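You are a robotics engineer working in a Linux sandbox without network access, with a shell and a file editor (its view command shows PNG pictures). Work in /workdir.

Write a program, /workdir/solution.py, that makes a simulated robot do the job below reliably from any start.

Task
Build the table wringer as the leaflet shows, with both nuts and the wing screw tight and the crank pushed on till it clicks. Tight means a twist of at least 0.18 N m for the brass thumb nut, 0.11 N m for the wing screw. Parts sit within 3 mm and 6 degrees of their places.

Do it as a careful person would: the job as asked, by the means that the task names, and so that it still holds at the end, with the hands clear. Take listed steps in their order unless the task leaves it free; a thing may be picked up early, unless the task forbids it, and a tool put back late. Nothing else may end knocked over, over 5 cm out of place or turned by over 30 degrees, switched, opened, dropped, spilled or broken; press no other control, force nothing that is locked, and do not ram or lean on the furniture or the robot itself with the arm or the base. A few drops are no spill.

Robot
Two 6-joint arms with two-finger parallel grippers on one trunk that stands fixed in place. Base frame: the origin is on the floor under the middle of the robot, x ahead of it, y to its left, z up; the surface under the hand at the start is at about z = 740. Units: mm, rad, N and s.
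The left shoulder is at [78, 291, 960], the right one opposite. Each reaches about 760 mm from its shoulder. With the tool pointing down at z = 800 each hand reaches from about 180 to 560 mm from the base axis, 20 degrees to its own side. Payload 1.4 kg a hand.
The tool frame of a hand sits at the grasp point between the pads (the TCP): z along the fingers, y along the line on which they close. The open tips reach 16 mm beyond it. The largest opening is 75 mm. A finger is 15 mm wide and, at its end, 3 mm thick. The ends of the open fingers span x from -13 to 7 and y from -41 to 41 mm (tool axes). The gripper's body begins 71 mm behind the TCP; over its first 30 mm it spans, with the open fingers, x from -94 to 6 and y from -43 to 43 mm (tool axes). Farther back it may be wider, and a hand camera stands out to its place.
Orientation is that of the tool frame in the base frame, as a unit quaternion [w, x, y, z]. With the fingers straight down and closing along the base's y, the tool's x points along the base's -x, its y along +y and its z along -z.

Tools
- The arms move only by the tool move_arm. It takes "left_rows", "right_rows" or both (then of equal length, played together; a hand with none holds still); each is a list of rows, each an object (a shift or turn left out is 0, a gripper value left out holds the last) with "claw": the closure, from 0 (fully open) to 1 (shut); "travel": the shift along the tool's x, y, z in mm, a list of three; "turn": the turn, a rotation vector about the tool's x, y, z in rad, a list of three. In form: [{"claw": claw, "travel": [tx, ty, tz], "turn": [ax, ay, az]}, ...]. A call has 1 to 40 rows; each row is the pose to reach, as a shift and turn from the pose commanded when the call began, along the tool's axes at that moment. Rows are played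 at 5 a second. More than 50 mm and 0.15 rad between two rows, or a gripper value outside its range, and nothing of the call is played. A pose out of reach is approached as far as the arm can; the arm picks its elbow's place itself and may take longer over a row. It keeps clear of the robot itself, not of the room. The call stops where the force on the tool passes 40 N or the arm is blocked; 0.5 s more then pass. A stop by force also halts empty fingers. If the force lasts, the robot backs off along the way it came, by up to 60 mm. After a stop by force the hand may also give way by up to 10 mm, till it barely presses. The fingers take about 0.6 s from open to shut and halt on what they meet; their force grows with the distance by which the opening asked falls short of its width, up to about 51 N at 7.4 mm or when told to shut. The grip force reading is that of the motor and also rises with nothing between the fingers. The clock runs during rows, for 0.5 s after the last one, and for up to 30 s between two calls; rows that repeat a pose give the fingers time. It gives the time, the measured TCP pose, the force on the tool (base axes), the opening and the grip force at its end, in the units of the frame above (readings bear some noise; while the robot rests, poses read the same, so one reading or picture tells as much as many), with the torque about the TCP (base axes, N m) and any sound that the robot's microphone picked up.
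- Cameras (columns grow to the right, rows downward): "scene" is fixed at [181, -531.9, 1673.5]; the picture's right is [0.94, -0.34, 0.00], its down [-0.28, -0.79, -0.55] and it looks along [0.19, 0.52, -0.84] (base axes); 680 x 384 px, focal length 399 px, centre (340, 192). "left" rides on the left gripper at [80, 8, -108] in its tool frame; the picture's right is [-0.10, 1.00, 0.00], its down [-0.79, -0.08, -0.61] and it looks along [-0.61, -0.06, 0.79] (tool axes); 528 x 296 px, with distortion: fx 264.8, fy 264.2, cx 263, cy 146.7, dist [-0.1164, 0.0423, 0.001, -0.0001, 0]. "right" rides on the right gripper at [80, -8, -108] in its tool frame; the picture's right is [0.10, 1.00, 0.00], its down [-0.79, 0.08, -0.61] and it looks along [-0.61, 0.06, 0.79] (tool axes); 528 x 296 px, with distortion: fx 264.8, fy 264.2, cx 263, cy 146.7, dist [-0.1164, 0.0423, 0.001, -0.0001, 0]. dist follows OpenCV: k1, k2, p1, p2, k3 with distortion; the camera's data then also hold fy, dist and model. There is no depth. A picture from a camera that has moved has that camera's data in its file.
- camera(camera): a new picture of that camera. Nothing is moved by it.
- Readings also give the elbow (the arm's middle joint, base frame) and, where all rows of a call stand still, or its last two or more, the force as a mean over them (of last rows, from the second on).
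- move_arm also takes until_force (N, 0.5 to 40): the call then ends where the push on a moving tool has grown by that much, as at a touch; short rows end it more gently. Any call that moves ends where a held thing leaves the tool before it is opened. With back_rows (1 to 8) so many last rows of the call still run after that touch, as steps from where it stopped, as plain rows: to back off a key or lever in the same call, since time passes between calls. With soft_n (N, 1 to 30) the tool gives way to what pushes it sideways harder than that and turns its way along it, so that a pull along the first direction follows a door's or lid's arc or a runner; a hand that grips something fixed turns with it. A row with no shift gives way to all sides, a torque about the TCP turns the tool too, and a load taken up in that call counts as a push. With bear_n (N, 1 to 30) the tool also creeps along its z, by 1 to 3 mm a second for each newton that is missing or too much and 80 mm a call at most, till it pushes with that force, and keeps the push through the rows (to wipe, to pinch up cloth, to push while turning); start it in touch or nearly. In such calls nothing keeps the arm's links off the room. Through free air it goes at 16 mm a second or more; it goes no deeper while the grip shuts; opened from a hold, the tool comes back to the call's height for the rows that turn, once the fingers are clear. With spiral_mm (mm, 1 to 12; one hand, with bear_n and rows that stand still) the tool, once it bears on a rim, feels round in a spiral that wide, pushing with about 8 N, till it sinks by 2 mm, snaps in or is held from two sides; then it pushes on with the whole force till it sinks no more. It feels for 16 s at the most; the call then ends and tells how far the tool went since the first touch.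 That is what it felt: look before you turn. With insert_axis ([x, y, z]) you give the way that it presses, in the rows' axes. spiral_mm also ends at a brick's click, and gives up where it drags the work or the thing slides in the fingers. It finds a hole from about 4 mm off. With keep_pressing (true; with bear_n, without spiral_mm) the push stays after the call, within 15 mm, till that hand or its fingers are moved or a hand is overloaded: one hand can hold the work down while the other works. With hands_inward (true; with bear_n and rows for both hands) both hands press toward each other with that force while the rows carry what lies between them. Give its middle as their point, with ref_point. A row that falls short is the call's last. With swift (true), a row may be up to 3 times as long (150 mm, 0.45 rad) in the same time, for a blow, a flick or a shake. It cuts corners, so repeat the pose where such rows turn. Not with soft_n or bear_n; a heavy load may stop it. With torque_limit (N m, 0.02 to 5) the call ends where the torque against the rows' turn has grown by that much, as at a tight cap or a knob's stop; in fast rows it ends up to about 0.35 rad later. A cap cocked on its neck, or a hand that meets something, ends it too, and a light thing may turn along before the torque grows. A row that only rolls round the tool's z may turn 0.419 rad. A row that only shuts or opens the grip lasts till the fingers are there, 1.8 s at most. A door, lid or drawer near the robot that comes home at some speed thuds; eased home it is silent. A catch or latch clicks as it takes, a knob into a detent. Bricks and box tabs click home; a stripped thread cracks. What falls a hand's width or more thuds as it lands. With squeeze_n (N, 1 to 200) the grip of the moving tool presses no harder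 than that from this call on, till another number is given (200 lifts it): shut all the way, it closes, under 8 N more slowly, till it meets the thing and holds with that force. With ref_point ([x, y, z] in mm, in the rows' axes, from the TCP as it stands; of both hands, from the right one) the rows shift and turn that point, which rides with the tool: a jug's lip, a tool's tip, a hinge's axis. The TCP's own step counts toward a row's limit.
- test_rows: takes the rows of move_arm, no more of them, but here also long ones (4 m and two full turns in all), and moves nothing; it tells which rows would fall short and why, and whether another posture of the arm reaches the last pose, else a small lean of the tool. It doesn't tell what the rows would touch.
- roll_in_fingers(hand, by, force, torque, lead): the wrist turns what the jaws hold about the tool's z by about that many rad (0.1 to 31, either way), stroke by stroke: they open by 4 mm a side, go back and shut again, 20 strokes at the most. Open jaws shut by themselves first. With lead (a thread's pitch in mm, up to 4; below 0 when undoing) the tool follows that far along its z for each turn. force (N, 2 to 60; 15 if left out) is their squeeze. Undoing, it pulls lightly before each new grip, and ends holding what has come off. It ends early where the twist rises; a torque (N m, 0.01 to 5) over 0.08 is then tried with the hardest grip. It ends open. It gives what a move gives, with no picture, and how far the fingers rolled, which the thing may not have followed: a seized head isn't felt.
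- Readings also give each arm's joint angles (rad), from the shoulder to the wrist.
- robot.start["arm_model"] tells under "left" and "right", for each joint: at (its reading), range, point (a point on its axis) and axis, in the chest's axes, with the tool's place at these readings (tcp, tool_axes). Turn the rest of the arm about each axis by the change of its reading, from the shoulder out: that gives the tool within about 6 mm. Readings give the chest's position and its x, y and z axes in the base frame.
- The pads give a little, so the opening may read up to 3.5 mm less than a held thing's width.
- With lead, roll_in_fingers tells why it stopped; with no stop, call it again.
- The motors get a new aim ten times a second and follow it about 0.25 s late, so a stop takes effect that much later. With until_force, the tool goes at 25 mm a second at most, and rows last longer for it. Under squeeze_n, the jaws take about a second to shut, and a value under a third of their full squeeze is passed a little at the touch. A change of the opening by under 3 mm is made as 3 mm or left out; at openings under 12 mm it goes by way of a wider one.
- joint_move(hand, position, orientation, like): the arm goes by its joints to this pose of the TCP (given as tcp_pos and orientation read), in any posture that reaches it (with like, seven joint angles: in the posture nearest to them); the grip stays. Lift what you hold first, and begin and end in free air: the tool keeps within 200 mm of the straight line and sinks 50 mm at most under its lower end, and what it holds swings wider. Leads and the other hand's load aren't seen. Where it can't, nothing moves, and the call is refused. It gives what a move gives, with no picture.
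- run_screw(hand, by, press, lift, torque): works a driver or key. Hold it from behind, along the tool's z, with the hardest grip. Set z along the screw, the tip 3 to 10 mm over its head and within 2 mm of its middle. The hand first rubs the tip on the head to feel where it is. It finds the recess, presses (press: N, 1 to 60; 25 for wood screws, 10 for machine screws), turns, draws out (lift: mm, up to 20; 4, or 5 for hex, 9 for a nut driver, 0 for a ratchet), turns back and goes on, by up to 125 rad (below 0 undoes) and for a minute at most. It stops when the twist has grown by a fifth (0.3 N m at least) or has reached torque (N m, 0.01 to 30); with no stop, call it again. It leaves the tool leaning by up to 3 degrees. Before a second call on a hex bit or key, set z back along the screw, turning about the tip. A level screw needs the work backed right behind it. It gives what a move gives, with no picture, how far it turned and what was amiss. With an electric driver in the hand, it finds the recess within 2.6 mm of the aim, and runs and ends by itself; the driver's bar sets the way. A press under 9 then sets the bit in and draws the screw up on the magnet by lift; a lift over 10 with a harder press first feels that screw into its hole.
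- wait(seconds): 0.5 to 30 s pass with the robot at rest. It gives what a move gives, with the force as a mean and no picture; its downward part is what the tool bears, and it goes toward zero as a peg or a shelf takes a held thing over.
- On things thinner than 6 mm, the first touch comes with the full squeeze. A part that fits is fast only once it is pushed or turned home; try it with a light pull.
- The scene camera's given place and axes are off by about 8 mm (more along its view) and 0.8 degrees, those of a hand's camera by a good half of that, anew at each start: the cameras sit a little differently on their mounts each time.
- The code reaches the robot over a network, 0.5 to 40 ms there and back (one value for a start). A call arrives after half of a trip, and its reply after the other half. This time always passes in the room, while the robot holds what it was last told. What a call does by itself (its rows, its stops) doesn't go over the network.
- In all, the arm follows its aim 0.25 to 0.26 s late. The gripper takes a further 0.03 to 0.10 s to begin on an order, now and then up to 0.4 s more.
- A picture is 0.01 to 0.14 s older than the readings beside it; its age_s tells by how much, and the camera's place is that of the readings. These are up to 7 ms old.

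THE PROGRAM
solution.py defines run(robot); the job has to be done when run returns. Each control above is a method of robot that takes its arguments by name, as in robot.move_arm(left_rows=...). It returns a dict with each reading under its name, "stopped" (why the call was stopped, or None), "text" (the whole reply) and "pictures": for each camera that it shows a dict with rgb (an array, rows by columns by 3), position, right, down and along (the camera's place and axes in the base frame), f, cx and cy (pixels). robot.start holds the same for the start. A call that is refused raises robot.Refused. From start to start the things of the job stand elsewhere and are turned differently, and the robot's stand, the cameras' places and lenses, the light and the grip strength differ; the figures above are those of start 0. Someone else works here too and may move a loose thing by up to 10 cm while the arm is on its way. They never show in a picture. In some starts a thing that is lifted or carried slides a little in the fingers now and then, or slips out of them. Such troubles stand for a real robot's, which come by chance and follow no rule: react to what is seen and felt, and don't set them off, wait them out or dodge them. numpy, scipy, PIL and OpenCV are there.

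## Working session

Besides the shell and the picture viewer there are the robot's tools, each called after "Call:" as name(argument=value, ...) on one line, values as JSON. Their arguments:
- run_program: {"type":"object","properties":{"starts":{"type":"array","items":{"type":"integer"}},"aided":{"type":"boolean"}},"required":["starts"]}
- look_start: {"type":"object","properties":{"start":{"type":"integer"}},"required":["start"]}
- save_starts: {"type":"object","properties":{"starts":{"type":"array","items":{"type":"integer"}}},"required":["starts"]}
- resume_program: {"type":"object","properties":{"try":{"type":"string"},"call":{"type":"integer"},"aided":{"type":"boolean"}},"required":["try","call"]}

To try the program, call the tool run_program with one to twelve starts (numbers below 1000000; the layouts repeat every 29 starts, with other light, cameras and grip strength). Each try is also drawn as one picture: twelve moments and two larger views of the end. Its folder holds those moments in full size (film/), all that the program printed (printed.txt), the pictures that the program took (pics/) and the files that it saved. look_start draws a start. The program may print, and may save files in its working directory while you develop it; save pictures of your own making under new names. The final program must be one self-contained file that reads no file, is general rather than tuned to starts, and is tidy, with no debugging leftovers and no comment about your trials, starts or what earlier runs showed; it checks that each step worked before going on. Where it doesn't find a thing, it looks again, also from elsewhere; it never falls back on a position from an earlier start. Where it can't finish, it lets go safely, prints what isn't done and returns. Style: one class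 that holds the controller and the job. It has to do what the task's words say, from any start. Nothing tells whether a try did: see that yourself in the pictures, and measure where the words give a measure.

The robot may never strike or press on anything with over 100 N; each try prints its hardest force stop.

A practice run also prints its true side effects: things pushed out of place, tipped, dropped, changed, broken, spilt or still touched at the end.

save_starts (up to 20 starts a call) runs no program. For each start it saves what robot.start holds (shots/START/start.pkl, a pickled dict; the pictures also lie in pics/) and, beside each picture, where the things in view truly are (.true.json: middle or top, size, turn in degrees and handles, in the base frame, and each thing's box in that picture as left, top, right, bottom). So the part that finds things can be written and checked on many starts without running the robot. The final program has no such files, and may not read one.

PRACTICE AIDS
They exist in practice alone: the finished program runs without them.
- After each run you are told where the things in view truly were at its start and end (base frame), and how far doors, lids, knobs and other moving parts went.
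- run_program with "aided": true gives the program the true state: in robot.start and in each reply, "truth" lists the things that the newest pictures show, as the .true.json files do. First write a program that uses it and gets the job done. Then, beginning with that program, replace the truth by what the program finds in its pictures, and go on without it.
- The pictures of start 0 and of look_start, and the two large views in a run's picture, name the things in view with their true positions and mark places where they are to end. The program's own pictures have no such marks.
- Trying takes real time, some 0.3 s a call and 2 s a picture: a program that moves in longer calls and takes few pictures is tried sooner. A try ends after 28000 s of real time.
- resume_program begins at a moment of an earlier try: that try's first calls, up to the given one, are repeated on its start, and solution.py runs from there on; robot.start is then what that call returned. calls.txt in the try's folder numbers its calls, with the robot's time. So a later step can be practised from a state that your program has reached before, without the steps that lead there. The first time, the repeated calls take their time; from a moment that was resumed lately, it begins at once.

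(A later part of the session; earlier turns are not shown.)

```bash
cd /workdir && cat src/k_survey.py src/l_hands.py
```

```text
    # -- looking round --------------------------------------------------------------------------

    def learn_cameras(self):
        """Finds how each camera sits on its hand, from pictures of the fingers."""
        rows = {}
        for hand in HANDS:
            goal = pointing(hand, *VIEWS[0])
            steps = untwist(inv(self.order[hand]) @ between(self.order[hand], goal, 12))
            rows[hand + "_rows"] = [{"travel": v[:3].tolist(), "turn": v[3:].tolist()} for v in steps]
            self.order[hand] = goal
        self.call("move_arm", **rows)
        shots = {hand: [] for hand in HANDS}
        for opening in (50, 25, 5):
            rows = [{"claw": 1 - opening / OPEN}] * 2
            self.call("move_arm", left_rows=rows, right_rows=rows)
            for hand in HANDS:
                pic = picture(self.robot.camera(camera=hand)["pictures"][hand])
                shots[hand].append((pic, self.width(hand), inv(self.reading(hand)) @ pic.given))
                self.opening[hand] = opening
        for hand in HANDS:
            given = np.array([shot[2] for shot in shots[hand]])
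            self.given[hand] = given[0] @ twist(np.median(untwist(inv(given[0]) @ given), 0))
            self.mount[hand] = fit_mount(hand, [shot[:2] for shot in shots[hand]])[0]
            self.lens[hand] = shots[hand][0][0]

    def survey(self):
        """Finds the frame and all the other things."""
        pics = []
        for aside in (0, -45):
            for hand in HANDS:
                for x, y, *rest in VIEWS:
                    self.go(hand, pointing(hand, x, y + aside, *rest))
                    pics.append(self.look(hand))
                self.go(hand, PARKED[hand])
            if self.find_frame(pics):
                break
        else:
            raise Setback("the frame is not to be seen")
        self.find_leaflet(pics)
        self.collect(pics)
        self.comb(np.exp(-((CELLS[:, 1] - self.frame.pose[1, 3] + 100) / 520) ** 4), pics, 14)
        self.table = np.array([self.table_edge(pics, side * DEG) for side in (90, 180, 270)])

    def table_edge(self, pics, side):
        """The first straight step in colour beyond the things on one side, as a plane."""
        corners = np.concatenate([apply(t.pose, t.model.corners) for t in self.things])
        turns = spin("z", side + np.arange(-4, 5) * DEG)
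        local = apply(inv(turns), corners[corners[:, 0] < 650])
        out = local[..., 0].max(1)[:, None] + np.arange(-16, 320, 4)
        lengthwise = np.linspace(local[4, :, 1].min(), local[4, :, 1].max(), 16)
        points = np.stack(np.broadcast_arrays(out[..., None], lengthwise, TABLE), -1)
        steps = []
        for pic in pics:
            seen = apply(inv(self.eye(pic)) @ turns[:, None], points)
            tone = np.log(sample(pic.rgb, project(pic, seen)) + 8)
            tone[~in_view(pic, seen)] = np.nan
            steps.append(tone[:, 4:] - tone[:, :-4])
        steps = np.ma.masked_invalid(np.concatenate(steps, 2))
        size = np.ma.median(abs(steps).max(-1), 2).filled(0) * (steps.count(2)[..., 0] > 8)
        first = np.argmax(size.max(0) > 0.22)
        size = (size * (size > 0.22))[:, first:first + 14]
        k, far = np.unravel_index(size.argmax(), size.shape)
        return np.r_[turns[k, :2, 0], 12 - out[k, first + far + 2]]

    def find_frame(self, pics):
        """Takes in the frame; tells whether the pictures show it."""
        model, found = SHAPES["frame"], []
        for pic in pics:
            for pose in self.guesses(pic, self.free_pixels(pic), "frame", np.eye(4), []):
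                fit = fit_edges(pic, model, inv(self.eye(pic)) @ pose,
                                np.diag([225] * 3 + [0.0025, 0.0025, 0.01]), reaches=(8, 5, 3, 2.5))
                found.append(((fit.share - 0.7) * fit.count, pose, pic))
        found = sorted((f for f in found if f[0] > 0), key=lambda f: -f[0])
        if not found:
            return False
        self.frame = self.add_thing("frame", found[0][1], (25, 0.12))
        left = list({id(pic): pic for pic in [f[2] for f in found] + pics}.values())
        for rounds in range(2):
            left = [pic for pic in left if not self.locate(pic, self.frame, 0.65).good]
            self.face(self.frame, pics)
        return True

    def find_leaflet(self, pics):
        """The leaflet leans behind the things, facing the robot; its white face gives it away."""
        x, y = grid(np.arange(540, 900, 10), np.arange(-450, 560, 14))
        up, across = grid(np.r_[-0.12, -0.05, 0.03:1:0.13, 1.08], np.r_[-250, -224, -200:201:40, 224, 250])
        signs = np.where((abs(up - 0.5) < 0.5) & (abs(across) < 211), 1, -1)
        poses, votes = flat(x, y, 0), 0
        for pic in pics:
            white = self.free_pixels(pic) * ((pic.odds["paper"] > 0.3) - np.float32(0.25))
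            seen = apply(inv(self.eye(pic)) @ poses, np.c_[150 * up, across, 5 + 260 * up])
            votes += (sample(white, project(pic, seen)) * in_view(pic, seen)) @ signs
        leaflet = self.add_thing("leaflet", poses[votes.argmax()], (10, 0.05))
        for pic in pics:
            self.measure(pic, leaflet, least=0.6)

    def face(self, thing, pics):
        """Turns a thing end for end if the pictures agree better with that."""
        poses, votes = thing.pose @ HALF_TURNS, np.zeros(2)
        for pic, k in product(pics, (0, 1)):
            fit = fit_edges(pic, thing.model, inv(self.eye(pic)) @ poses[k],
                            np.diag([1] * 3 + [1e-4] * 3), self.occluders(pic, thing), reaches=(2.5,))
            if fit.count:
                telling = abs(distance(thing.model, apply(HALF_TURNS[1], fit.edges.points))) > 2
                votes[k] += (fit.edges.found - 0.5) @ (fit.edges.weights * telling)
        thing.pose, thing.unsure = poses[votes.argmax()], np.ptp(votes) < 12

    def tell_ends(self, roller):
        """Takes more pictures till it is plain at which end of a roller its long shaft is."""
        ends, pics = apply(roller.pose, [(126, 0, 0), (-126, 0, 0)]), []
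        while roller.unsure and len(pics) < 4:
            pics.append(self.look_at(ends))
            self.anchor(pics[-1])
            self.locate(pics[-1], roller)
            self.face(roller, pics)
        roller.unsure = False

    def missing(self, group):
        counts = {kind: count - sum(t.kind == kind and not t.lost for t in self.things)
                  for kind, count in group.items()}
        return {kind: count for kind, count in counts.items() if count > 0}

    def collect(self, pics):
        """Takes in those of the missing things that these pictures show."""
        for thorough, group in product((False, True) if len(pics) > 1 else (True,), GROUPS):
            wanted = self.missing(group)
            for kind, pose in self.find(wanted, pics, thorough) if wanted else ():
                thing = next((t for t in self.things if t.kind == kind and t.lost), None)
                thing = thing or self.add_thing(kind, pose)
                thing.pose, thing.lost, thing.seat = pose, False, None
                self.doubt(thing, 6, 0.08)
                for pic in pics:
                    self.locate(pic, thing, 0.7)
                if kind == "wooden roller":
                    self.face(thing, pics)
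        rollers = [t for t in self.things if "roller" in t.kind]
        if len(rollers) == 2 and not self.all_of("cradle"):
            x, y, _ = (rollers[0].pose[:3, 3] + rollers[1].pose[:3, 3]) / 2
            cradle = self.add_thing("cradle", flat(x, y, yaw_of(rollers[0].pose)), (4, 0.03))
            for pic in pics:
                self.locate(pic, cradle, 0.6)
            for roller in rollers:
                x, y, z = apply(inv(cradle.pose), roller.pose[:3, 3])
                turn = np.pi * (abs(yaw_of(inv(cradle.pose) @ roller.pose)) > 1.5)
                roller.pose = cradle.pose @ shift(x, 41 * np.sign(y), z) @ spin("z", turn)
                self.doubt(roller, 2, 0.02)

    def all_of(self, kind):
        return [thing for thing in self.things if thing.kind == kind]

    def sight(self, hand, eyes, points, exact=True):
        """How closely cameras at these poses see each of some points; 0 where it is hidden."""
        lens = self.lens[hand]
        lens.hidden = hand_mask(lens, self.mount[hand], self.opening[hand])
        seen = apply(inv(eyes), points)
        inner = (abs(project(lens, seen) - lens.centre) < lens.centre - 22).all(-1)
        steep = np.clip((eyes[:, 2:3, 3] - points[:, 2]) / norm(seen) / 0.7, 0.2, 1)
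        near = (np.minimum(260 / norm(seen), 1.3) * steep) ** 2 * (in_view(lens, seen) & inner)
        screens = [(SHELF, np.eye(4))] + [(thing.model, inv(thing.pose)) for thing in self.things
                                          if not (thing.hand or thing.lost) and thing.model.radius > 60]
        for (eye, row), (model, back) in product(zip(eyes, near), screens) if exact else ():
            if row.any():
                start, shown = apply(back, eye[:3, 3]), np.flatnonzero(row)
                rays = apply(back, points[shown]) - start
                row[shown] *= (1 - cast(model, start, rays)[0]) * norm(rays) < 3
        return near

    def viewpoint(self, points, weights, hands=HANDS):
        """The hand and the pose from which some points are seen best."""
        best, count = (0, None, None), 500
        for hand in hands:
            targets = points[self.random.choice(len(points), count, p=weights / weights.sum())]
            yaw, tilt, lean, away = self.random.uniform((-2, -0.3, -0.4, 190), (2, 0.9, 0.4, 380),
                                                        (count, 4)).T
            heading = np.arctan2(*(targets - shoulder(hand))[:, 1::-1].T)
            turns = (spin("z", heading) @ spin("y", -tilt) @ spin("x", lean) @ spin("z", yaw) @ DOWN)
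            line = self.mount[hand][:3, 3] + np.outer(away, (-0.42, 0, 0.91))
            tools = shift(targets) @ turns @ shift(-line)
            tools = tools[self.reach(hand, tools) > 0.12]
            effort = 1 + norm(tools[:, :3, 3] - self.tool(hand)[:3, 3]) / 1500
            merit = self.sight(hand, tools @ self.mount[hand], points, False) @ weights / effort
            order = np.argsort(-merit)[:60]
            if len(order):
                order = order[self.clearance(hand, tools[order], self.opening[hand], alone=True) > 25][:16]
            for k in order:
                merit = self.sight(hand, tools[[k]] @ self.mount[hand], points)[0] @ weights / effort[k]
                best = max(best, (merit, hand, tools[k]), key=lambda b: b[0])
        return best[1:]

    def look_at(self, points, hands=HANDS):
        """Takes a picture of some points from a good place."""
        for _ in range(5):
            hand, tool = self.viewpoint(points, np.ones(len(points)), hands)
            if hand:
                self.travel(hand, tool, 5)
                return self.look(hand)
        raise Setback("no camera can be brought to where it is needed")

    def comb(self, weights, pics, tries):
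        """Takes more pictures of the likely cells of the table till no part is missing."""
        def discount(pic):
            weights[:] *= np.exp(-2.5 * self.sight(pic.hand, self.eye(pic)[None], CELLS)[0])

        weights *= self.gaps(CELLS[None])[0] > 8
        for pic in pics:
            discount(pic)
        for _ in range(tries):
            if not any(map(self.missing, GROUPS)):
                return
            hand, tool = self.viewpoint(CELLS, weights)
            if hand:
                with suppress(Setback):
                    self.travel(hand, tool, 5)
                pics = pics[-16:] + [self.look(hand)]
                self.anchor(pics[-1])
                self.collect(pics[-1:])
                discount(pics[-1])

    def anchor(self, pic):
        """Corrects the arm's errors by the frame and its beam; tells whether either shows."""
        marks = [self.frame] + [thing for thing in self.all_of("beam") if thing.seat]
        fits = [self.locate(pic, thing, 0.6) for thing in marks]
        if not any(fit.good for fit in fits) and sum(fit.count for fit in fits) > 60:
            self.shake(pic.hand, 0.6 * DEG)
            fits = [self.locate(pic, thing, 0.65) for thing in marks]
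        return any(fit.good for fit in fits)

    # -- picking up and putting down ------------------------------------------------------------

    def approach(self, hand, target, tolerance=1.2, tries=3, step=4.0):
        """Goes slowly to a pose, and makes up for what the readings say is missing."""
        if not self.move(hand, target, step, hold=1):
            raise self.halted(hand)
        for _ in range(tries):
            miss = target[:3, 3] - self.tool(hand)[:3, 3]
            if norm(miss) < tolerance:
                break
            self.play(hand, [shift(0.6 * miss * min(1, 4 / norm(miss))) @ self.order[hand]], hold=1)
        if norm((target - self.tool(hand))[:3, 3]) > 10:
            self.mishaps[hand].append(target)
            self.move(hand, self.backed(self.tool(hand), 20), 8)
            raise Setback(f"the {hand} hand does not get to where it was sent")

    def pick(self, thing, leg):
        hand, width = leg.hand, GRIPS[thing.kind].width
        turn = inv(leg.start.pose) @ leg.start.poses[leg.first]

        def target():
            return thing.pose @ turn @ leg.grip

        openings = np.minimum(width + np.array([24, 17, 10, 7]), OPEN)
        room = [self.clearance(hand, np.array([target(), self.backed(target(), 20)]), w, [thing]).min()
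                for w in openings]
        opening = openings[np.argmax(np.minimum(room, 5))]
        self.travel(hand, self.backed(target(), 40), opening)
        self.find_again(thing, hand)
        self.move(hand, self.backed(target(), 16), 12, hold=0)
        self.approach(hand, target(), 1.8, 2)
        self.set_fingers(hand, 0)
        if not width - 4.5 < self.width(hand) < width + 2.5:
            self.set_fingers(hand, opening)
            self.move(hand, self.backed(target(), 40), 10)
            self.doubt(thing, 12, 0.15)
            self.mishaps[hand].append(target())
            raise Setback(f"the grip on the {thing.kind} missed")
        held = inv(self.tool(hand)) @ thing.pose @ turn
        slip = untwist(held @ leg.grip) * (1, 0, 1, 0, 1, 0)
        thing.held = thing.gripped = twist(slip) @ inv(leg.grip)
        if not thing.seat:
            thing.home = self.resting(thing, thing.pose)
        thing.hand, thing.seat, thing.grip, self.load[hand] = hand, None, leg.grip, thing
        self.move(hand, shift(leg.start.way[1:]) @ target(), [8] + [20] * (len(leg.start.way) - 2))
        self.check_load(hand, self.look(hand))

    def tug(self, thing):
        """Brings a thing that has no proper grip to a better place, by a rough hold."""
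        hand, tool = self.rough_hold(thing)
        opening, pressed, grip = TUGS[thing.kind].width, thing.kind in FLAT_THINGS, inv(thing.pose) @ tool
        lift = 60 if thing.model.radius < 70 and abs(tool[2, 1]) < 0.1 else 0
        way = self.tug_way(thing, hand, tool, lift)
        self.travel(hand, self.backed(tool, 35), opening)
        self.find_again(thing, hand)
        tool = thing.pose @ grip
        self.move(hand, self.backed(tool, 14), 12, hold=0)
        self.approach(hand, tool, 1.8, 2)
        if pressed:
            tool = shift(0, 0, -5 - self.clearance(hand, tool[None], opening, alone=True)[0]) @ tool
        else:
            self.set_fingers(hand, 0)
        if self.width(hand) > 0.6 or thing.kind == "pan":
            self.move(hand, shift([(0, 0, lift), way + (0, 0, lift), way]) @ tool, (6, 10, 6))
            thing.pose = shift(way) @ thing.pose
        self.set_fingers(hand, opening)
        self.move(hand, self.backed(self.truly(hand, self.order[hand]), np.array([[15], [70]])), (6, 15))
        thing.lost = True
        self.collect([self.look(hand)])
        self.recover()

    def find_again(self, thing, hand):
        """Measures the thing that a hand is about to take; if it is hidden from here, from elsewhere."""
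        self.settle(hand)
        self.loosen(thing, 1.5, 1.5 / thing.model.radius)
        fit = self.locate(self.look(hand), thing, 0.65, insist=True)
        if not fit.good and fit.count < 20:
            here, opening = self.truly(hand, self.order[hand]), self.opening[hand]
            pic = self.look_at(apply(thing.pose, thing.model.points), [hand])
            fit = self.locate(pic, thing, 0.65, insist=True)
            self.travel(hand, here, opening)
            self.settle(hand)
        if not fit.good:
            thing.lost = True
            raise Setback(f"the {thing.kind} is not where it was")

    def check_load(self, hand, pic):
        """Finds how the thing sits in the fingers; tells whether it could be made out."""
        thing, back, others = self.load[hand], inv(self.mount[hand]), self.occluders(pic, self.load[hand])
        J = untwist(inv(thing.gripped) @ twist(1e-4 * np.eye(6)) @ thing.gripped).T / 1e-4
        spread = J @ np.diag(np.array([1.5, 0.3, 1.2, 0.012, 0.04, 0.012]) ** 2) @ J.T + thing.model.slack
        fit = fit_edges(pic, thing.model, back @ thing.gripped, spread, others, back @ thing.held,
                        (5, 3, 2.5))
        for scale in (1, 2):
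            if fit.share < 0.85 - 0.1 * scale:
                x, z, turn = grid(np.arange(-9, 9.1, 1.5), np.arange(-4.5, 15.1, 1.5),
                                  np.arange(-15, 15.1, 1.5) * scale / np.clip(thing.model.radius, 40, 60))
                slides = inv(thing.held) @ shift(x, 0, z) @ about((0, 0, 8), spin("y", turn)) @ thing.held
                other = seek(pic, thing.model, back @ thing.held, slides, spread, others)
                if other.share > max(fit.share + 0.15, 0.74):
                    fit, thing.gripped = other, self.mount[hand] @ other.T
        if fit.share > 0.6:
            thing.held = self.mount[hand] @ fit.T
        return fit

    def let_go(self, hand, pose, slack, doubt=(2.0, 0.03)):
        """Opens the fingers and draws back; the thing is then expected at a pose."""
        thing = self.load[hand]
        self.set_fingers(hand, self.width(hand) + slack + 2)
        thing.pose, thing.hand, self.load[hand] = pose, None, None
        self.doubt(thing, *doubt)
        tool = self.truly(hand, self.order[hand])
        self.move(hand, [self.backed(tool, 14), self.backed(tool, 38)], [6, 15], hold=1)
        self.settle(hand)

    def set_down(self, thing, place, pose):
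        """Lays a thing down level; one that has turned too far in the fingers, on its lowest edge."""
        hand = thing.hand
        self.travel(hand, shift(place.way[-1]) @ pose @ thing.grip)
        self.settle(hand)
        self.check_load(hand, self.look(hand))
        target = pose @ inv(thing.held)
        if not self.feasible(hand, np.array([target, self.backed(target, 35)]), 0.01):
            target = pose @ thing.grip
            low = [apply(T, thing.model.corners)[:, 2].min() for T in (pose, target @ thing.held)]
            target = shift(0, 0, max(low[0] - low[1], 0)) @ target
        self.move(hand, shift(0, 0, 12) @ target, 12, hold=0)
        self.move(hand, shift(0, 0, -1) @ target, 4, hold=1)
        self.let_go(hand, place.pose, 10, (3, 0.05))
        self.locate(self.look(hand), thing)

    def feasible(self, hand, tools, margin=0.04):
        """Whether a hand, as it is, can take all of some poses."""
        return (self.reach(hand, tools).min() > margin
                and self.clearance(hand, tools, self.width(hand), alone=True).min() > 0)

    def put_back(self, thing):
        """Sets a thing down where it was taken from, or else on any place that the grip allows."""
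        for place in [thing.home] + self.stopovers(thing):
            for pose in place.poses:
                if self.feasible(thing.hand, shift(place.way) @ pose @ thing.grip):
                    return self.set_down(thing, place, pose)
        raise Setback(f"there is no place to put down the {thing.kind}")
```

```bash
cd /workdir && cat src/m_walk.py
```

```text
    # -- bringing the frame within reach --------------------------------------------------------

    def suits(self, pose):
        """Whether the pan and the rollers, from where they lie, can be brought to a frame at a pose."""
        kept, gaps = (self.things, self.frame), self.gaps_round_frame(pose, WORK_ZONE)
        staying = [thing for thing, gap in zip(self.things, gaps) if gap > 0 and thing is not self.frame]
        self.frame = thing_at("frame", pose)
        self.things = [self.frame] + staying
        try:
            for (spot,), thing in product((STEPS[0], STEPS[2], STEPS[3]), staying):
                if thing.kind == spot.kind and not (self.movable(thing) and self.pick_cost(thing) > POOR):
                    direct = not self.movable(thing) and self.bearable <= 2 * POOR
                    if max(leg.cost for leg in self.plan(thing, self.seating(spot), direct)) > self.bearable:
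                        return False
            return True
        except Setback:
            return False
        finally:
            self.things, self.frame = kept

    def stranded(self, pose):
        """The things that the frame would screen off at a pose; None if it can't be built there."""
        kept, screened = (self.things, self.frame), []
        self.frame = thing_at("frame", pose)
        self.things = [self.frame] + [thing for thing in self.things if thing.kind in FIXTURES]
        try:
            for spot in (spot for step in STEPS for spot in step):
                part = thing_at(spot.kind, pose @ spot.pose)
                self.things.append(part)
                costs = self.rate(part, self.seating(spot)).rated
                if (costs.min() > 5.5 or (spot.kind in THREADS and not self.turning(part, spot))
                        or (spot.kind == "crank" and not self.pushing(part, spot))):
                    return None
                if spot.kind == "board" and not any(
                        (costs + self.rate(part, place).rated).min() < 9.5 for place in self.perches(part)):
                    return None
                screened += [thing for thing in kept[0] if thing.kind == spot.kind
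                             and norm((thing.pose - pose)[:2, 3]) < 330 and not self.handy(thing)]
        finally:
            self.things, self.frame = kept
        return screened if all(map(self.movable, screened)) and self.suits(pose) else None

    @staticmethod
    def movable(thing):
        """Whether a thing may be set down elsewhere; a roller might roll away."""
        return thing.kind in GRIPS and "roller" not in thing.kind

    def gaps_round_frame(self, poses, zone):
        """How far each of the things lies outside a zone of the frame at each of some poses."""
        gaps = []
        for thing in self.things:
            points = apply(thing.pose, thing.model.points)
            points = points[points[:, 2] < TABLE + 60]
            if thing is self.frame or thing.lost or not len(points):
                gaps.append(np.full(poses.shape[:-2], FAR))
            else:
                points = points[np.unique((points[:, :2] / 15).round(), True, axis=0)[1]]
                gaps.append(outside(apply(inv(poses), points), zone).min(-1))
        return np.stack(gaps, -1)

    def least_gaps(self):
        """How near the frame may come to each thing."""
        return np.minimum(self.gaps_round_frame(self.frame.pose, FOOTPRINT) - 4, 16)

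    @staticmethod
    def cheek_tools(poses, end, grips):
        """Tool poses that hold one end of the frame, for each of its poses and each grip."""
        return (poses @ spin("z", (end < 0) * np.pi))[..., None, :, :] @ grips.poses

    def walks(self, stations):
        """Series of swings that end at one of some stations, the cheapest first."""
        fixed = np.array([not self.movable(thing) for thing in self.things])
        least, crowds = self.least_gaps(), self.gaps_round_frame(stations, WORK_ZONE) <= 0
        ends, angles = grid(SIGNS, np.r_[-50:0:5, 5:51:5] * DEG)
        motions = swinging(ends[:, None], angles[:, None], np.linspace(0, 1, 5))
        moves = [k for k in range(len(ends)) if self.swing_grip(ends[k], angles[k])]
        poses, paths = self.frame.pose[None], np.zeros((1, 0), int)
        touched, found = np.zeros((1, len(fixed)), bool), []
        while len(poses) and paths.shape[1] + 3 < min([walk.cost for walk in found] + [12]):
            node, move = grid(range(len(poses)), range(len(ends)) if paths.size else moves)
            new = poses[node] @ motions[move, -1]
            misses = apart(new, stations)
            ahead = np.float32((~touched * 1.0) @ (crowds * (1 + 50 * fixed)).T + touched.sum(1)[:, None])
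            best, miss = np.argsort((misses / 100 + ahead[node]).min(1)), misses.min(1)
            cells = np.c_[new[:, :2, 3] / (8 + 12 * (miss[:, None] > 100)), yaw_of(new) / 0.08]
            best = best[np.sort(np.unique(cells[best].round(), True, axis=0)[1])][:600]
            sweeps = poses[node[best], None] @ motions[move[best]]
            hit = self.gaps_round_frame(sweeps[:, 1:], FOOTPRINT).min(1) < least
            brink = apply_planes(self.table, apply(sweeps, CHEEKS))
            good = ~hit[:, fixed].any(1) & (brink < np.maximum(brink[:, :1] + 3, -25)).all((1, 2))
            tools = [self.cheek_tools(sweeps[good, ::2], ends[move[best[good]], None], grips)
                     for grips in CHEEK_GRIPS]
            tools = shift(0, 0, HEAVE) @ np.concatenate(tools, 2)
            good[good] = np.max([inverse(hand, tools)[1].min(1) for hand in HANDS], (0, 2)) > 0.2
            best = best[good]
            poses, paths = new[best], np.c_[paths[node[best]], move[best]]
            touched = touched[node[best]] | hit[good]
            there = np.flatnonzero(miss[best] < 40)
            for k, hit in zip(there, self.gaps_round_frame(poses[there], WORK_ZONE) <= 0):
                if not hit[fixed].any():
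                    found.append(Record(
                        swings=list(zip(ends[paths[k]], angles[paths[k]])), pose=poses[k],
                        in_way=[self.things[i] for i in np.flatnonzero(touched[k] | hit)],
                        cost=paths.shape[1] + (touched[k] | hit).sum() + miss[best[k]] / 15))
        return sorted(found, key=lambda walk: walk.cost)

    def swing_grip(self, end, angle):
        """The hand, the grip and its width that suit a swing best; None if there is none."""
        poses, choices = self.frame.pose @ swinging(end, angle, np.linspace(0, 1, 5)), []
        for hand, grips in product(HANDS, CHEEK_GRIPS):
            tools = self.cheek_tools(poses, end, grips)
            ends = self.backed(tools[[0, -1]], 60)
            margin = self.reach(hand, np.r_[shift(0, 0, HEAVE) @ tools, ends]).min(0)
            for k in np.flatnonzero(margin > 0.1):
                opening = min(grips.width + 24, OPEN)
                way = np.array([self.backed(tools[0, k], mm) for mm in (0, 20, 40, 60)])
                gap = min(self.clearance(hand, way, opening, alone=True).min(),
                          self.clearance(hand, tools[:, k], opening, [self.frame], alone=True).min())
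                if gap > 4:
                    choices.append((min(margin[k], 0.35) - abs(grips.tilts[k]) / 250 + min(gap, 10) / 50,
                                    hand, inv(poses[0]) @ tools[0, k], grips.width))
        return max(choices, key=lambda choice: choice[0])[1:] if choices else None

    def heave(self, hand, poses, end, grip):
        """Carries one end of the frame along a way, making up for what the arm gives under it."""
        tools = shift(0, 0, HEAVE) @ poses @ grip

        def lag(k):
            miss = (tools[k] - self.tool(hand))[:3, 3]
            tipping = 0.6 * (HEAVE - miss[2]) * end * poses[k, :3, 0]
            return (miss - tipping) * (1, 1, 0)

        if self.move(hand, tools[0], 6, hold=1):
            lead = lag(0)
            if self.move(hand, shift(lead) @ tools, 12):
                self.move(hand, shift(lead + np.clip(lag(-1), -12, 12)) @ tools[-1], 6)

    def swing(self, end, angle, hand, grip, width):
        """Lifts one end of the frame a little and swings it round the other."""
        opening = min(width + 24, OPEN)
        self.travel(hand, self.backed(self.frame.pose @ grip, 60), opening)
        self.settle(hand)
        if not self.anchor(self.look(hand)):
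            self.refind_frame()
            return
        tool = self.frame.pose @ grip
        self.move(hand, self.backed(tool, 16), 12, hold=0)
        self.approach(hand, tool, 2.5, 1)
        self.set_fingers(hand, 0)
        held = inv(self.tool(hand)) @ self.frame.pose
        if width - 4 < self.width(hand) < width + 6:
            self.heave(hand, self.frame.pose @ swinging(end, angle, np.linspace(0, 1, 9)), end, grip)
            rise = self.tool(hand)[2, 3] - tool[2, 3]
            self.play(hand, self.line(self.order[hand], [shift(0, 0, -rise - 6) @ self.order[hand]], 4))
        self.relax(hand)
        pose = self.tool(hand) @ held
        self.frame.pose = flat(*pose[:2, 3], yaw_of(pose))
        self.doubt(self.frame, 7, 0.06)
        self.set_fingers(hand, opening)
        self.settle(hand)
        tool = self.truly(hand, self.order[hand])
        self.move(hand, [self.backed(tool, 15), self.backed(tool, 50), self.raised(hand, tool, 90)],
                  [6, 14, 14])
        if not self.anchor(self.look(hand)):
            self.refind_frame()

    def refind_frame(self):
        """Looks at the frame from elsewhere."""
        points = apply(self.frame.pose, self.frame.model.points[::10])
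        for mm in (3, 8, 14, 20, 30):
            self.loosen(self.frame, mm, mm / 200)
            if self.anchor(self.look_at(points)):
                return
        raise Setback("the frame is not where it should be")

    def parking(self, thing, walk):
        """A place where the frame will not come, and from which a thing can be fetched later."""
        sweep, pose = [], self.frame.pose
        for end, angle in walk.swings:
            sweep += list(pose @ swinging(end, angle, np.linspace(0, 1, 5)))
            pose = sweep[-1]
        zones = [(np.array(sweep + [pose]), FOOTPRINT), (pose[None], WORK_ZONE)]
        start, best = self.rate(thing, self.source(thing)), (POOR + 6, None)
        for room, spacing in ((22, 30), (12, 15)):
            poses, gap = self.free_spots(thing, zones, room, spacing)
            xy = apply(poses, thing.model.middle)[:, :2]
            spans = np.min([abs(norm(xy - shoulder(hand)[:2]) - 330) for hand in HANDS], 0)
            wish = spans + 0.25 * norm(xy - thing.pose[:2, 3]) - 3 * np.minimum(gap, 40)
            for k in np.argsort(wish)[:30]:
                place, kept = self.resting(thing, poses[k]), self.frame.pose
                self.frame.pose = pose
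                later = self.rate(thing, place).rated.min()
                self.frame.pose = kept
                cost = min((self.rate(thing, place).rated + start.rated).min(), 6) + later
                best = min(best, (cost, place), key=lambda b: b[0])
                if cost < 1.5:
                    break
            if best[0] < 5:
                break
        return best[1]

    def has_room(self, walk):
        """Whether all that is in the way of a walk can be put elsewhere."""
        kept = [thing.pose for thing in walk.in_way]
        try:
            for thing in walk.in_way:
                place = self.parking(thing, walk)
                if place is None:
                    return False
                thing.pose = place.pose
            return True
        finally:
            for thing, pose in zip(walk.in_way, kept):
                thing.pose = pose

    def next_walk(self):
        """The best walk for the frame, which may be none at all, with the things in its way."""
        def options():
            gaps = self.gaps_round_frame(self.frame.pose, WORK_ZONE)
            near = [thing for thing, gap in zip(self.things, gaps) if gap <= 0 and self.movable(thing)]
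            yield Record(swings=[], pose=self.frame.pose, in_way=near)
            stations = STATIONS[apply_planes(self.table, apply(STATIONS, CHEEKS)).max(1) < -25]
            for _ in range(6):
                walks = self.walks(stations) if len(stations) else []
                for _ in range(5):
                    if walks:
                        yield walks[0]
                        tried = walks[0].pose[None]
                        walks = [walk for walk in walks if apart(tried, walk.pose[None]) > 25]
                        stations = stations[apart(tried, stations)[0] > 50]

        for walk in options():
            screened = self.stranded(walk.pose)
            if screened is not None:
                things = list({id(thing): thing for thing in walk.in_way + screened}.values())
                walk.in_way = sorted(filter(self.handy, things), key=lambda thing: -thing.model.radius)
                if walk.swings:
                    sweep = self.frame.pose @ swinging(*walk.swings[0], np.linspace(0.25, 1, 4))
                    hit = self.gaps_round_frame(sweep, FOOTPRINT).min(0) < self.least_gaps()
                    things = [self.things[k] for k in np.flatnonzero(hit)]
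                if all(any(thing is other for other in walk.in_way) for thing in things):
                    if self.has_room(walk):
                        return walk
        self.bearable += POOR
        raise Setback("no way is found to bring the frame within reach")

    def place_frame(self):
        """Walks the frame, like a cupboard, to where both arms can work on it."""
        for _ in range(16):
            walk = self.next_walk()
            for thing in walk.in_way:
                place = self.parking(thing, walk)
                if place is None:
                    raise Setback(f"there is no room for the {thing.kind}")
                self.set_down(thing, place, place.poses[self.bring(thing, place).last])
            if not walk.swings:
                return
            grip = self.swing_grip(*walk.swings[0])
            if grip:
                self.swing(*walk.swings[0], *grip)
        raise Setback("the frame does not come within reach")
```

```bash
cd /workdir && cat src/n_job.py src/z_run.py
```

```text
    # -- putting parts in -----------------------------------------------------------------------

    def bring(self, thing, goal):
        """Picks a thing up with a grip that suits its goal, if need be by way of other places."""
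        for _ in range(8):
            if not self.handy(thing):
                thing.lost = not thing.seat
                raise Setback(f"the {thing.kind} is out of reach")
            if not thing.seat and self.pick_cost(thing) > POOR and self.rough_hold(thing):
                self.tug(thing)
                continue
            leg = self.plan(thing, goal)[0]
            self.pick(thing, leg)
            if leg.end is goal:
                return leg
            self.set_down(thing, leg.end, leg.end.poses[leg.last])
        raise Setback(f"the {thing.kind} does not get nearer to its place")

    def seat_tool(self, leg, mm):
        """The tool's pose that holds a leg's part at a distance from its seat."""
        return (self.frame.pose @ shift(mm * leg.spot.axis + leg.aside) @ leg.spot.pose @ leg.turn
                @ inv(leg.thing.held))

    def offset(self, leg):
        """The way from the seat to the held part, in the frame's axes."""
        return (inv(self.frame.pose) @ self.tool(leg.hand) @ leg.thing.held - leg.spot.pose)[:3, 3]

    def level(self, leg):
        return self.offset(leg) @ leg.spot.axis

    def advance(self, leg, way, steer=False, step=4, **options):
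        """Shifts a part along the frame's axes; the order keeps its lead on the lagging arm.

        Steering also makes up for what the part is off the line into its seat."""
        hand, tool, held = leg.hand, self.tool(leg.hand), leg.thing.held
        motion = shift(self.frame.pose[:3, :3] @ way)
        if steer:
            part, goal = tool @ held, self.seat_tool(leg, self.level(leg)) @ held
            turn = spin("z", 0.6 * yaw_of(goal @ inv(part)) * (leg.thing.model.radius > 70))
            motion = motion @ shift(0.8 * (goal - part)[:3, 3]) @ about(part[:3, 3], turn)
        here, there = self.aim(hand, np.array([tool, motion @ tool]))
        order = there @ inv(here) @ self.order[hand]
        return self.play(hand, self.line(self.order[hand], [order], step), hold=1, **options)

    def creep(self, leg, axis, mm, steer_above=np.inf, free_above=np.inf):
        """Leads a part down an axis in small steps, to a level; tells whether it got there."""
        levels, step = [self.offset(leg) @ axis], 2.5 if axis[2] else 4.5
        while levels[-1] > mm + 1:
            self.advance(leg, -min(step, levels[-1] - mm + step - 2) * axis, levels[-1] > steer_above)
            levels.append(self.offset(leg) @ axis)
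            push = self.reply[leg.hand + "_force"] @ self.frame.pose[:3, :3] @ axis
            patience = 6 if levels[-1] > free_above else 3
            stuck = len(levels) >= patience and levels[-patience] - levels[-1] < 1.5
            if levels[-1] > mm + 1 and (push > 16 or stuck):
                return False
        return True

    def feel(self, leg, mm):
        """Feels round with a part that has caught; tells whether it then sank in below a level."""
        hand = leg.hand
        self.relax(hand)
        way = -leg.spot.axis @ self.frame.pose[:3, :3].T @ self.tool(hand)[:3, :3]
        self.play(hand, [self.order[hand]], hold=0, bear_n=7, spiral_mm=5, insert_axis=way.tolist())
        self.order[hand] = self.reading(hand)
        self.shake(hand, 0.4 * DEG)
        return self.level(leg) < mm and norm(np.cross(self.offset(leg), leg.spot.axis)) < 8

    def centre(self, leg):
        """Finds the middle of a roller's play between the cheeks by feel; its ends are out of sight."""
        along, ends = np.array([1.0, 0, 0]), []
        self.advance(leg, (leg.spot.touches[0] - 15 - self.level(leg)) * leg.spot.axis)
        for side, mm in ((1, 7), (-1, 19)):
            self.advance(leg, side * mm * along)
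            self.creep(leg, -side * along, -18)
            ends.append(self.offset(leg)[0])
        tool, thing = self.tool(leg.hand), leg.thing
        if ends[0] - ends[1] < 22:
            thing.held = thing.gripped = (inv(tool) @ shift(-np.mean(ends) * self.frame.pose[:3, 0])
                                          @ tool @ thing.held)
        self.advance(leg, 12 * along)

    def line_up(self, leg):
        """Looks at the part and the frame together."""
        pic = self.look(leg.hand)
        self.anchor(pic)
        fit = self.check_load(leg.hand, pic)
        if fit.share < 0.4 and fit.count > 40 and self.level(leg) > leg.spot.touches[0]:
            raise Setback(f"the {leg.thing.kind} can't be made out in the fingers")
        slid = untwist(leg.thing.held @ leg.thing.grip)
        if norm(slid[:3]) + 40 * norm(slid[3:]) > 6 and not self.feasible(
                leg.hand, np.array([self.seat_tool(leg, mm) for mm in (self.level(leg), leg.drop)]), 0.02):
            raise Setback(f"the {leg.thing.kind} has slid in the fingers")

    def lead_in(self, leg):
        """Leads a part past each point at which it may catch; tells whether it got to its seat."""
        spot, end, seen = leg.spot, leg.drop or leg.spot.rest - 1, np.inf
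        touches = [touch for touch in spot.touches if touch > end]
        deep = spot.rest + np.clip(min(spot.touches) - spot.rest - 5.5, 2, 4.5)
        deep = max(min(spot.touches) - 12, leg.drop + 4) if leg.drop else deep
        for touch in touches + [end]:
            last, mm = touch == end, max(touch - 6, end)
            if last:
                leg.aside = spot.bias
            way = self.level(leg) - touch - (5 if last else 9)
            count = int(np.ceil((way - 2) / 20))
            clear = all(self.advance(leg, -way / count * spot.axis, True, 6, until_force=22)
                        for _ in range(count))
            if clear and touch < seen - 40 and not last:
                seen = touch
                self.line_up(leg)
            limits = (-np.inf, np.inf) if last else (touch + 1, touch + 2)
            if not (clear and self.creep(leg, spot.axis, mm, *limits)):
                if self.level(leg) < deep:
                    break
                if not self.feel(leg, max(mm - 3, deep)):
                    return False
            if "roller" in spot.kind and touch == touches[0]:
                self.centre(leg)
        if self.level(leg) < leg.drop - 5 and leg.drop:
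            self.advance(leg, (leg.drop - self.level(leg)) * spot.axis, True)
        return True

    def insert(self, thing, leg, spot):
        """Brings a part into its seat, trying a little aside where it catches, and lets go of it."""
        leg.thing, leg.spot, leg.aside = thing, spot, np.zeros(3)
        leg.turn = inv(leg.end.pose) @ leg.end.ends[leg.last]
        leg.drop = norm((leg.end.poses - leg.end.ends)[leg.last][:3, 3])
        hovers = np.array([self.seat_tool(leg, spot.free + more) for more in (24, 12, 0)])
        self.travel(leg.hand, next((T for T in hovers if self.feasible(leg.hand, T[None], 0.06)), hovers[-1]))
        self.settle(leg.hand)
        try:
            self.line_up(leg)
            self.advance(leg, np.zeros(3), True)
            sight = (self.tool(leg.hand) @ self.mount[leg.hand])[:3, 2] @ self.frame.pose[:3, :3]
            sight = (2.5, 0, 0) if "roller" in spot.kind else unit(sight * (1 - spot.axis))
            for _ in ASIDES:
                leg.aside = np.multiply(ASIDES[thing.snags % len(ASIDES)], sight)
                thing.snags += 1
                if self.lead_in(leg):
                    if spot.kind == "crank":
                        self.relax(leg.hand)
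                    pose = self.frame.pose @ shift(spot.rest * spot.axis + leg.aside) @ spot.pose @ (
                        np.eye(4) if spot.kind == "crank" else leg.turn)
                    self.let_go(leg.hand, pose, leg.end.slack)
                    return self.attach(thing, spot, pose)
                self.advance(leg, (spot.touches[0] + 14 - self.level(leg)) * spot.axis, step=6)
                self.settle(leg.hand)
                self.advance(leg, (spot.touches[0] + 12 - self.level(leg)) * spot.axis, True)
            raise Setback(f"the {thing.kind} does not go in")
        except Setback:
            if thing.hand:
                self.mishaps[leg.hand].append(self.seat_tool(leg, leg.drop))
                self.advance(leg, (spot.free - self.level(leg)) * spot.axis, step=8)
            raise

    def gauge(self, pic, thing, heights):
        """Measures the way from a part's seat to the part, trying some heights.

        Gives that way, or None, and whether the part would have had to show in its seat."""
        anchored = self.anchor(pic)
        back, others = inv(self.eye(pic)), self.occluders(pic, thing)
        axis = self.frame.pose[:3, :3] @ thing.seat.axis
        turns = WOBBLES.get(thing.kind, np.eye(4)[None])
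        *sideways, lengthwise, k = grid((-1.5, 0, 1.5), (-1.5, 0, 1.5), np.arange(-4, 4.1), range(len(turns)))
        motions = shift(*np.roll([*sideways, lengthwise], int(thing.seat.axis[0]), 0)) @ turns[k]
        spread = np.diag([1.0] * 3 + [(1 / thing.model.radius) ** 2] * 3) + thing.model.slack
        fits = []
        for height in heights:
            T = back @ shift((height - self.height(thing)) * axis) @ thing.pose
            fits.append(seek(pic, thing.model, T, motions, spread, others))
            if fits[-1].share > 0.8 and fits[-1].count > 35:
                break
        merits = [(fit.share - 0.1 * (k > 0)) * (fit.count >= 12) for k, fit in enumerate(fits)]
        if max(merits) <= 0.6:
            return None, anchored and fits[0].count > 30
        pose = inv(back) @ fits[np.argmax(merits)].T
        offset = (inv(self.frame.pose) @ pose - thing.seat.pose)[:3, 3]
        thing.pose = (shift((offset @ thing.seat.axis - self.height(thing)) * axis) @ thing.pose
                      @ spin("z", yaw_of(inv(thing.pose) @ pose) * (thing.kind == "screw")))
        return offset, True

    def inspect(self, thing, hand):
        """Tells whether a part sits in its place; a doubt is settled by views from elsewhere."""
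        spot, faults, blanks = thing.seat, 0, 0
        heights = np.r_[spot.rest, np.arange(spot.rest + 8, spot.touches[0] + 4, 8)]
        points = apply(thing.pose, thing.model.points)
        for view in range(7):
            offset, exposed = self.gauge(self.look_at(points) if view else self.look(hand), thing, heights)
            if offset is None:
                blanks += exposed
            elif offset @ spot.axis < spot.rest + 6 and norm(offset[:2]) < LOOSE.get(thing.kind, np.inf):
                return True
            else:
                faults += 1
            if faults == 2 or blanks == 4:
                break
        thing.lost = not faults
        return False

    def turning(self, thing, spot):
        """The hand, the grip and the range of angles with which a nut or screw is best turned."""
        thread, choices = THREADS[thing.kind], []
        angles = np.arange(144) * 5 * DEG
        for hand, tilt in product(HANDS, (0, 10, 20, 30)):
            grip = grips([(0, 0, thread.height)], (0,), (tilt,), 0, (thread.depth,)).poses[0]
            tools = self.frame.pose @ spot.pose @ spin("z", angles[:72]) @ grip
            good = self.reach(hand, np.stack([tools, shift(0, 0, spot.rest) @ tools])).min(0) > 0.07
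            if good.any():
                good[good] = self.clearance(hand, tools[good], thread.opening, [thing], alone=True) > 4
                runs = np.flatnonzero(np.r_[True, ~np.tile(good, 2), True]) - 1
                k = np.diff(runs).argmax()
                low, high = angles[runs[k] + 1], angles[runs[k + 1] - 1]
                arc = min(high - low, np.pi)
                arc -= (arc + 1e-6) % thread.sector - 1e-6
                choices.append(Record(hand=hand, grip=grip, arc=arc, low=(low + high - arc) / 2,
                                      merit=arc / DEG - tilt))
        best = max(choices, key=lambda choice: choice.merit, default=None)
        return best if best and best.arc > 85 * DEG else None

    def tighten(self, thing, spot):
        """Turns a nut or screw down, stroke by stroke, till it resists with the twist asked for."""
        thread, way = THREADS[thing.kind], self.turning(thing, spot)
        if way is None:
            raise Setback(f"no hand can turn the {thing.kind}")
        hand, middle, high = way.hand, way.low + way.arc / 2, way.low + way.arc + 0.05

        def tools(angles):
            at = shift(thing.pose[:3, 3]) @ spin("z", yaw_of(self.frame.pose) + angles)
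            return at @ way.grip

        def arc(a, b, step):
            return self.aim(hand, tools(np.linspace(a, b, int(abs(b - a) / step) + 2)[1:]))

        self.travel(hand, self.raised(hand, tools(middle), 35), thread.opening)
        self.settle(hand)
        self.gauge(self.look(hand), thing, [self.height(thing)])
        self.approach(hand, tools(middle), 2, 1, 8)
        angle, friction, held, tight = middle, [], True, False
        for stroke in range(int((self.height(thing) + 6) / PITCH * 2 * np.pi / way.arc)):
            if stroke % 5 == 4:
                self.gauge(self.look(hand), thing, [self.height(thing)])
            start = high - (high - yaw_of(inv(self.frame.pose) @ thing.pose)) % thread.sector
            self.play(hand, arc(angle, start, 0.26), hold=1, swift=True)
            self.set_fingers(hand, 0, squeeze_n=30)
            angle, held = start, self.width(hand) > thread.least
            if held:
                step = 0.13 if self.height(thing) > 2 else 0.08
                free = self.play(hand, arc(start, way.low, step), hold=0, torque_limit=0.15)
                angle = way.low if free else middle + wrap(yaw_of(self.tool(hand) @ inv(tools(middle))))
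                friction += [self.reply[hand + "_torque"][2]] * free
                enough, twists = np.clip(np.median(friction + [0.1]), 0.05, 0.2) + thread.twist, [0]
                while not (tight or free) and angle > way.low - 0.1:
                    angle -= 0.05
                    self.move(hand, tools(angle), hold=1)
                    twists.append(self.reply[hand + "_torque"][2])
                    tight = min(twists[-2:]) >= enough
            self.set_fingers(hand, thread.opening, squeeze_n=200)
            sunk = min(PITCH * (start - angle) / 2 / np.pi, max(self.height(thing), 0))
            thing.pose = shift(0, 0, -sunk) @ thing.pose @ spin("z", angle - start)
            if tight or not held:
                break
        self.play(hand, arc(angle, middle, 0.11), hold=0)
        self.move(hand, self.raised(hand, tools(middle), 35), 8)
        if not held:
            thing.sits = self.inspect(thing, hand)
        if not tight:
            raise Setback(f"the {thing.kind} does not get tight")

    def pushing(self, crank, spot):
        """The best way to push on the crank's hub, as a leg; None if there is none."""
        tools, axis = self.frame.pose @ spot.pose @ PUSHES.poses, self.frame.pose[:3, 0]
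        ways, best = shift(np.outer((-2, 30, -45), axis))[:, None] @ tools, (np.inf, None)
        for hand in HANDS:
            margin = self.reach(hand, ways).min(0)
            for k in np.argsort(np.where(margin > 0.04, PUSHES.costs + 2 * np.maximum(
                    1 - margin / 0.25, 0) ** 2, np.inf))[:min((margin > 0.04).sum(), 60)]:
                gap = self.clearance(hand, ways[:2, k], 0, [crank] + self.all_of("wooden roller"), alone=True)
                cost = PUSHES.costs[k] + 2 * max(1 - margin[k] / 0.25, 0) ** 2 + 3 * max(
                    1 - gap.min() / 15, 0) ** 2
                if gap.min() > 4 and cost < best[0]:
                    best = cost, Record(hand=hand, spot=spot, aside=np.zeros(3), turn=np.eye(4), cost=cost,
                                        thing=Record(held=inv(PUSHES.poses[k]), model=crank.model))
        return best[1]

    def click_home(self, crank, spot):
        """Pushes the crank, which hangs loosely on its shaft, along the shaft till it clicks."""
        leg = self.pushing(crank, spot)
        if leg is None:
            raise Setback("no hand can push the crank home")
        self.travel(leg.hand, self.seat_tool(leg, 30), 0)
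        self.settle(leg.hand)
        self.anchor(self.look(leg.hand))
        for _ in range(28):
            if (not self.advance(leg, -4 * spot.axis, True, 3) or self.clicked or self.level(leg) < -14
                    or self.reply[leg.hand + "_force"] @ self.frame.pose[:3, 0] > 33):
                break
        self.move(leg.hand, self.seat_tool(leg, 30), 8)
        crank.sits = self.inspect(crank, leg.hand)
        if not (crank.sits and self.clicked):
            raise Setback("the crank does not click home")

    def height(self, thing):
        """How far a part in the frame is known to be from its seat."""
        return apply(inv(self.frame.pose), thing.pose[:3, 3]) @ thing.seat.axis - (
            thing.seat.pose[:3, 3] @ thing.seat.axis)

    def install(self, spot):
        """Brings one part to its seat, and sees to it that it sits there."""
        thing = next((thing for thing in self.things if thing.seat is spot), None)
        if thing is None or not (thing.sits or np.isinf(self.pick_cost(thing))):
            thing = thing or min((t for t in self.all_of(spot.kind) if not t.seat), key=self.pick_cost)
            leg, self.clicked = self.bring(thing, self.seating(spot, wary=True)), False
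            self.insert(thing, leg, spot)
            thing.sits = self.inspect(thing, leg.hand) or (spot.kind == "crank" and not thing.lost)
            if not thing.sits:
                raise Setback(f"the {thing.kind} does not sit in its place")
            if not spot.rest and spot.kind != "crank":
                thing.pose = shift(0, 0, -self.height(thing)) @ thing.pose
        if spot.kind in THREADS:
            self.tighten(thing, spot)
        elif spot.kind == "crank" and not self.clicked:
            self.click_home(thing, spot)

    # -- the job --------------------------------------------------------------------------------

    def search(self, tries):
        """Looks for the things that have fallen or were moved, beginning where they were last."""
        lost = [thing.pose[:3, 3] for thing in self.things if thing.lost]
        if any(map(self.missing, GROUPS)):
            away = norm(CELLS[:, None, :2] - np.array(lost)[:, :2]).min(1) if lost else abs(CELLS[:, 1]) / 8
            self.comb(np.exp(-(away / 110) ** 2) + 0.03 * np.exp(-(away / 350) ** 2), [], tries)

    def recover(self):
        """Frees a hand that was stopped, puts back what a hand holds, and finds what is lost."""
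        jolted, self.jolted = self.jolted, set()
        for hand in jolted:
            self.move(hand, self.raised(hand, self.tool(hand), 45), 8, until_force=18)
        for thing in filter(None, self.load.values()):
            self.put_back(thing)
        if jolted:
            self.refind_frame()
        self.search(12)
        for thing in self.things:
            if thing.lost and thing.seat:
                thing.lost = False
                thing.sits = self.inspect(thing, "left")
        lacking = [kind for group in GROUPS for kind in self.missing(group)]
        if lacking:
            raise Setback("not found: " + ", ".join(lacking))
        self.tell_ends(*self.all_of("wooden roller"))

    def persist(self, action, *arguments, tries=7):
        """Does a step; after a setback it puts things in order and begins the step anew."""
        for attempt in range(1, tries + 1):
            try:
                self.recover()
                return action(*arguments)
            except Setback as setback:
                print(f"Setback: {setback}.")
                if attempt == tries:
                    raise

    def release(self, hand):
        """Puts back what a hand holds; failing that, lowers it on to whatever is under it."""
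        try:
            self.put_back(self.load[hand])
        except Setback:
            if self.load[hand]:
                self.move(hand, shift(0, 0, TABLE - self.tool(hand)[2, 3]) @ self.tool(hand), 5, until_force=15)
                self.let_go(hand, self.tool(hand) @ self.load[hand].held, 10)

    def withdraw(self):
        """Sets down what the hands hold, and takes them out of the way."""
        for hand in sorted(HANDS, key=lambda hand: not self.load[hand]):
            try:
                if self.load[hand]:
                    self.release(hand)
                self.go(hand, PARKED[hand])
            except Setback as setback:
                print(f"The {hand} hand stays where it is: {setback}.")

    def work(self):
        """Does the job, or tells what is left of it."""
        spots = [spot for step in STEPS for spot in step]
        try:
            self.learn_cameras()
            self.survey()
            self.persist(self.place_frame)
            while spots:
                self.persist(self.install, spots[0])
                spots.pop(0)
            print("The wringer is built.")
        except Exception as trouble:
            print(f"Stopped, as {trouble}. Not done: " + ", ".join(spot.kind for spot in spots) + ".")
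        self.withdraw()



def run(robot):
    Wringer(robot).work()
```

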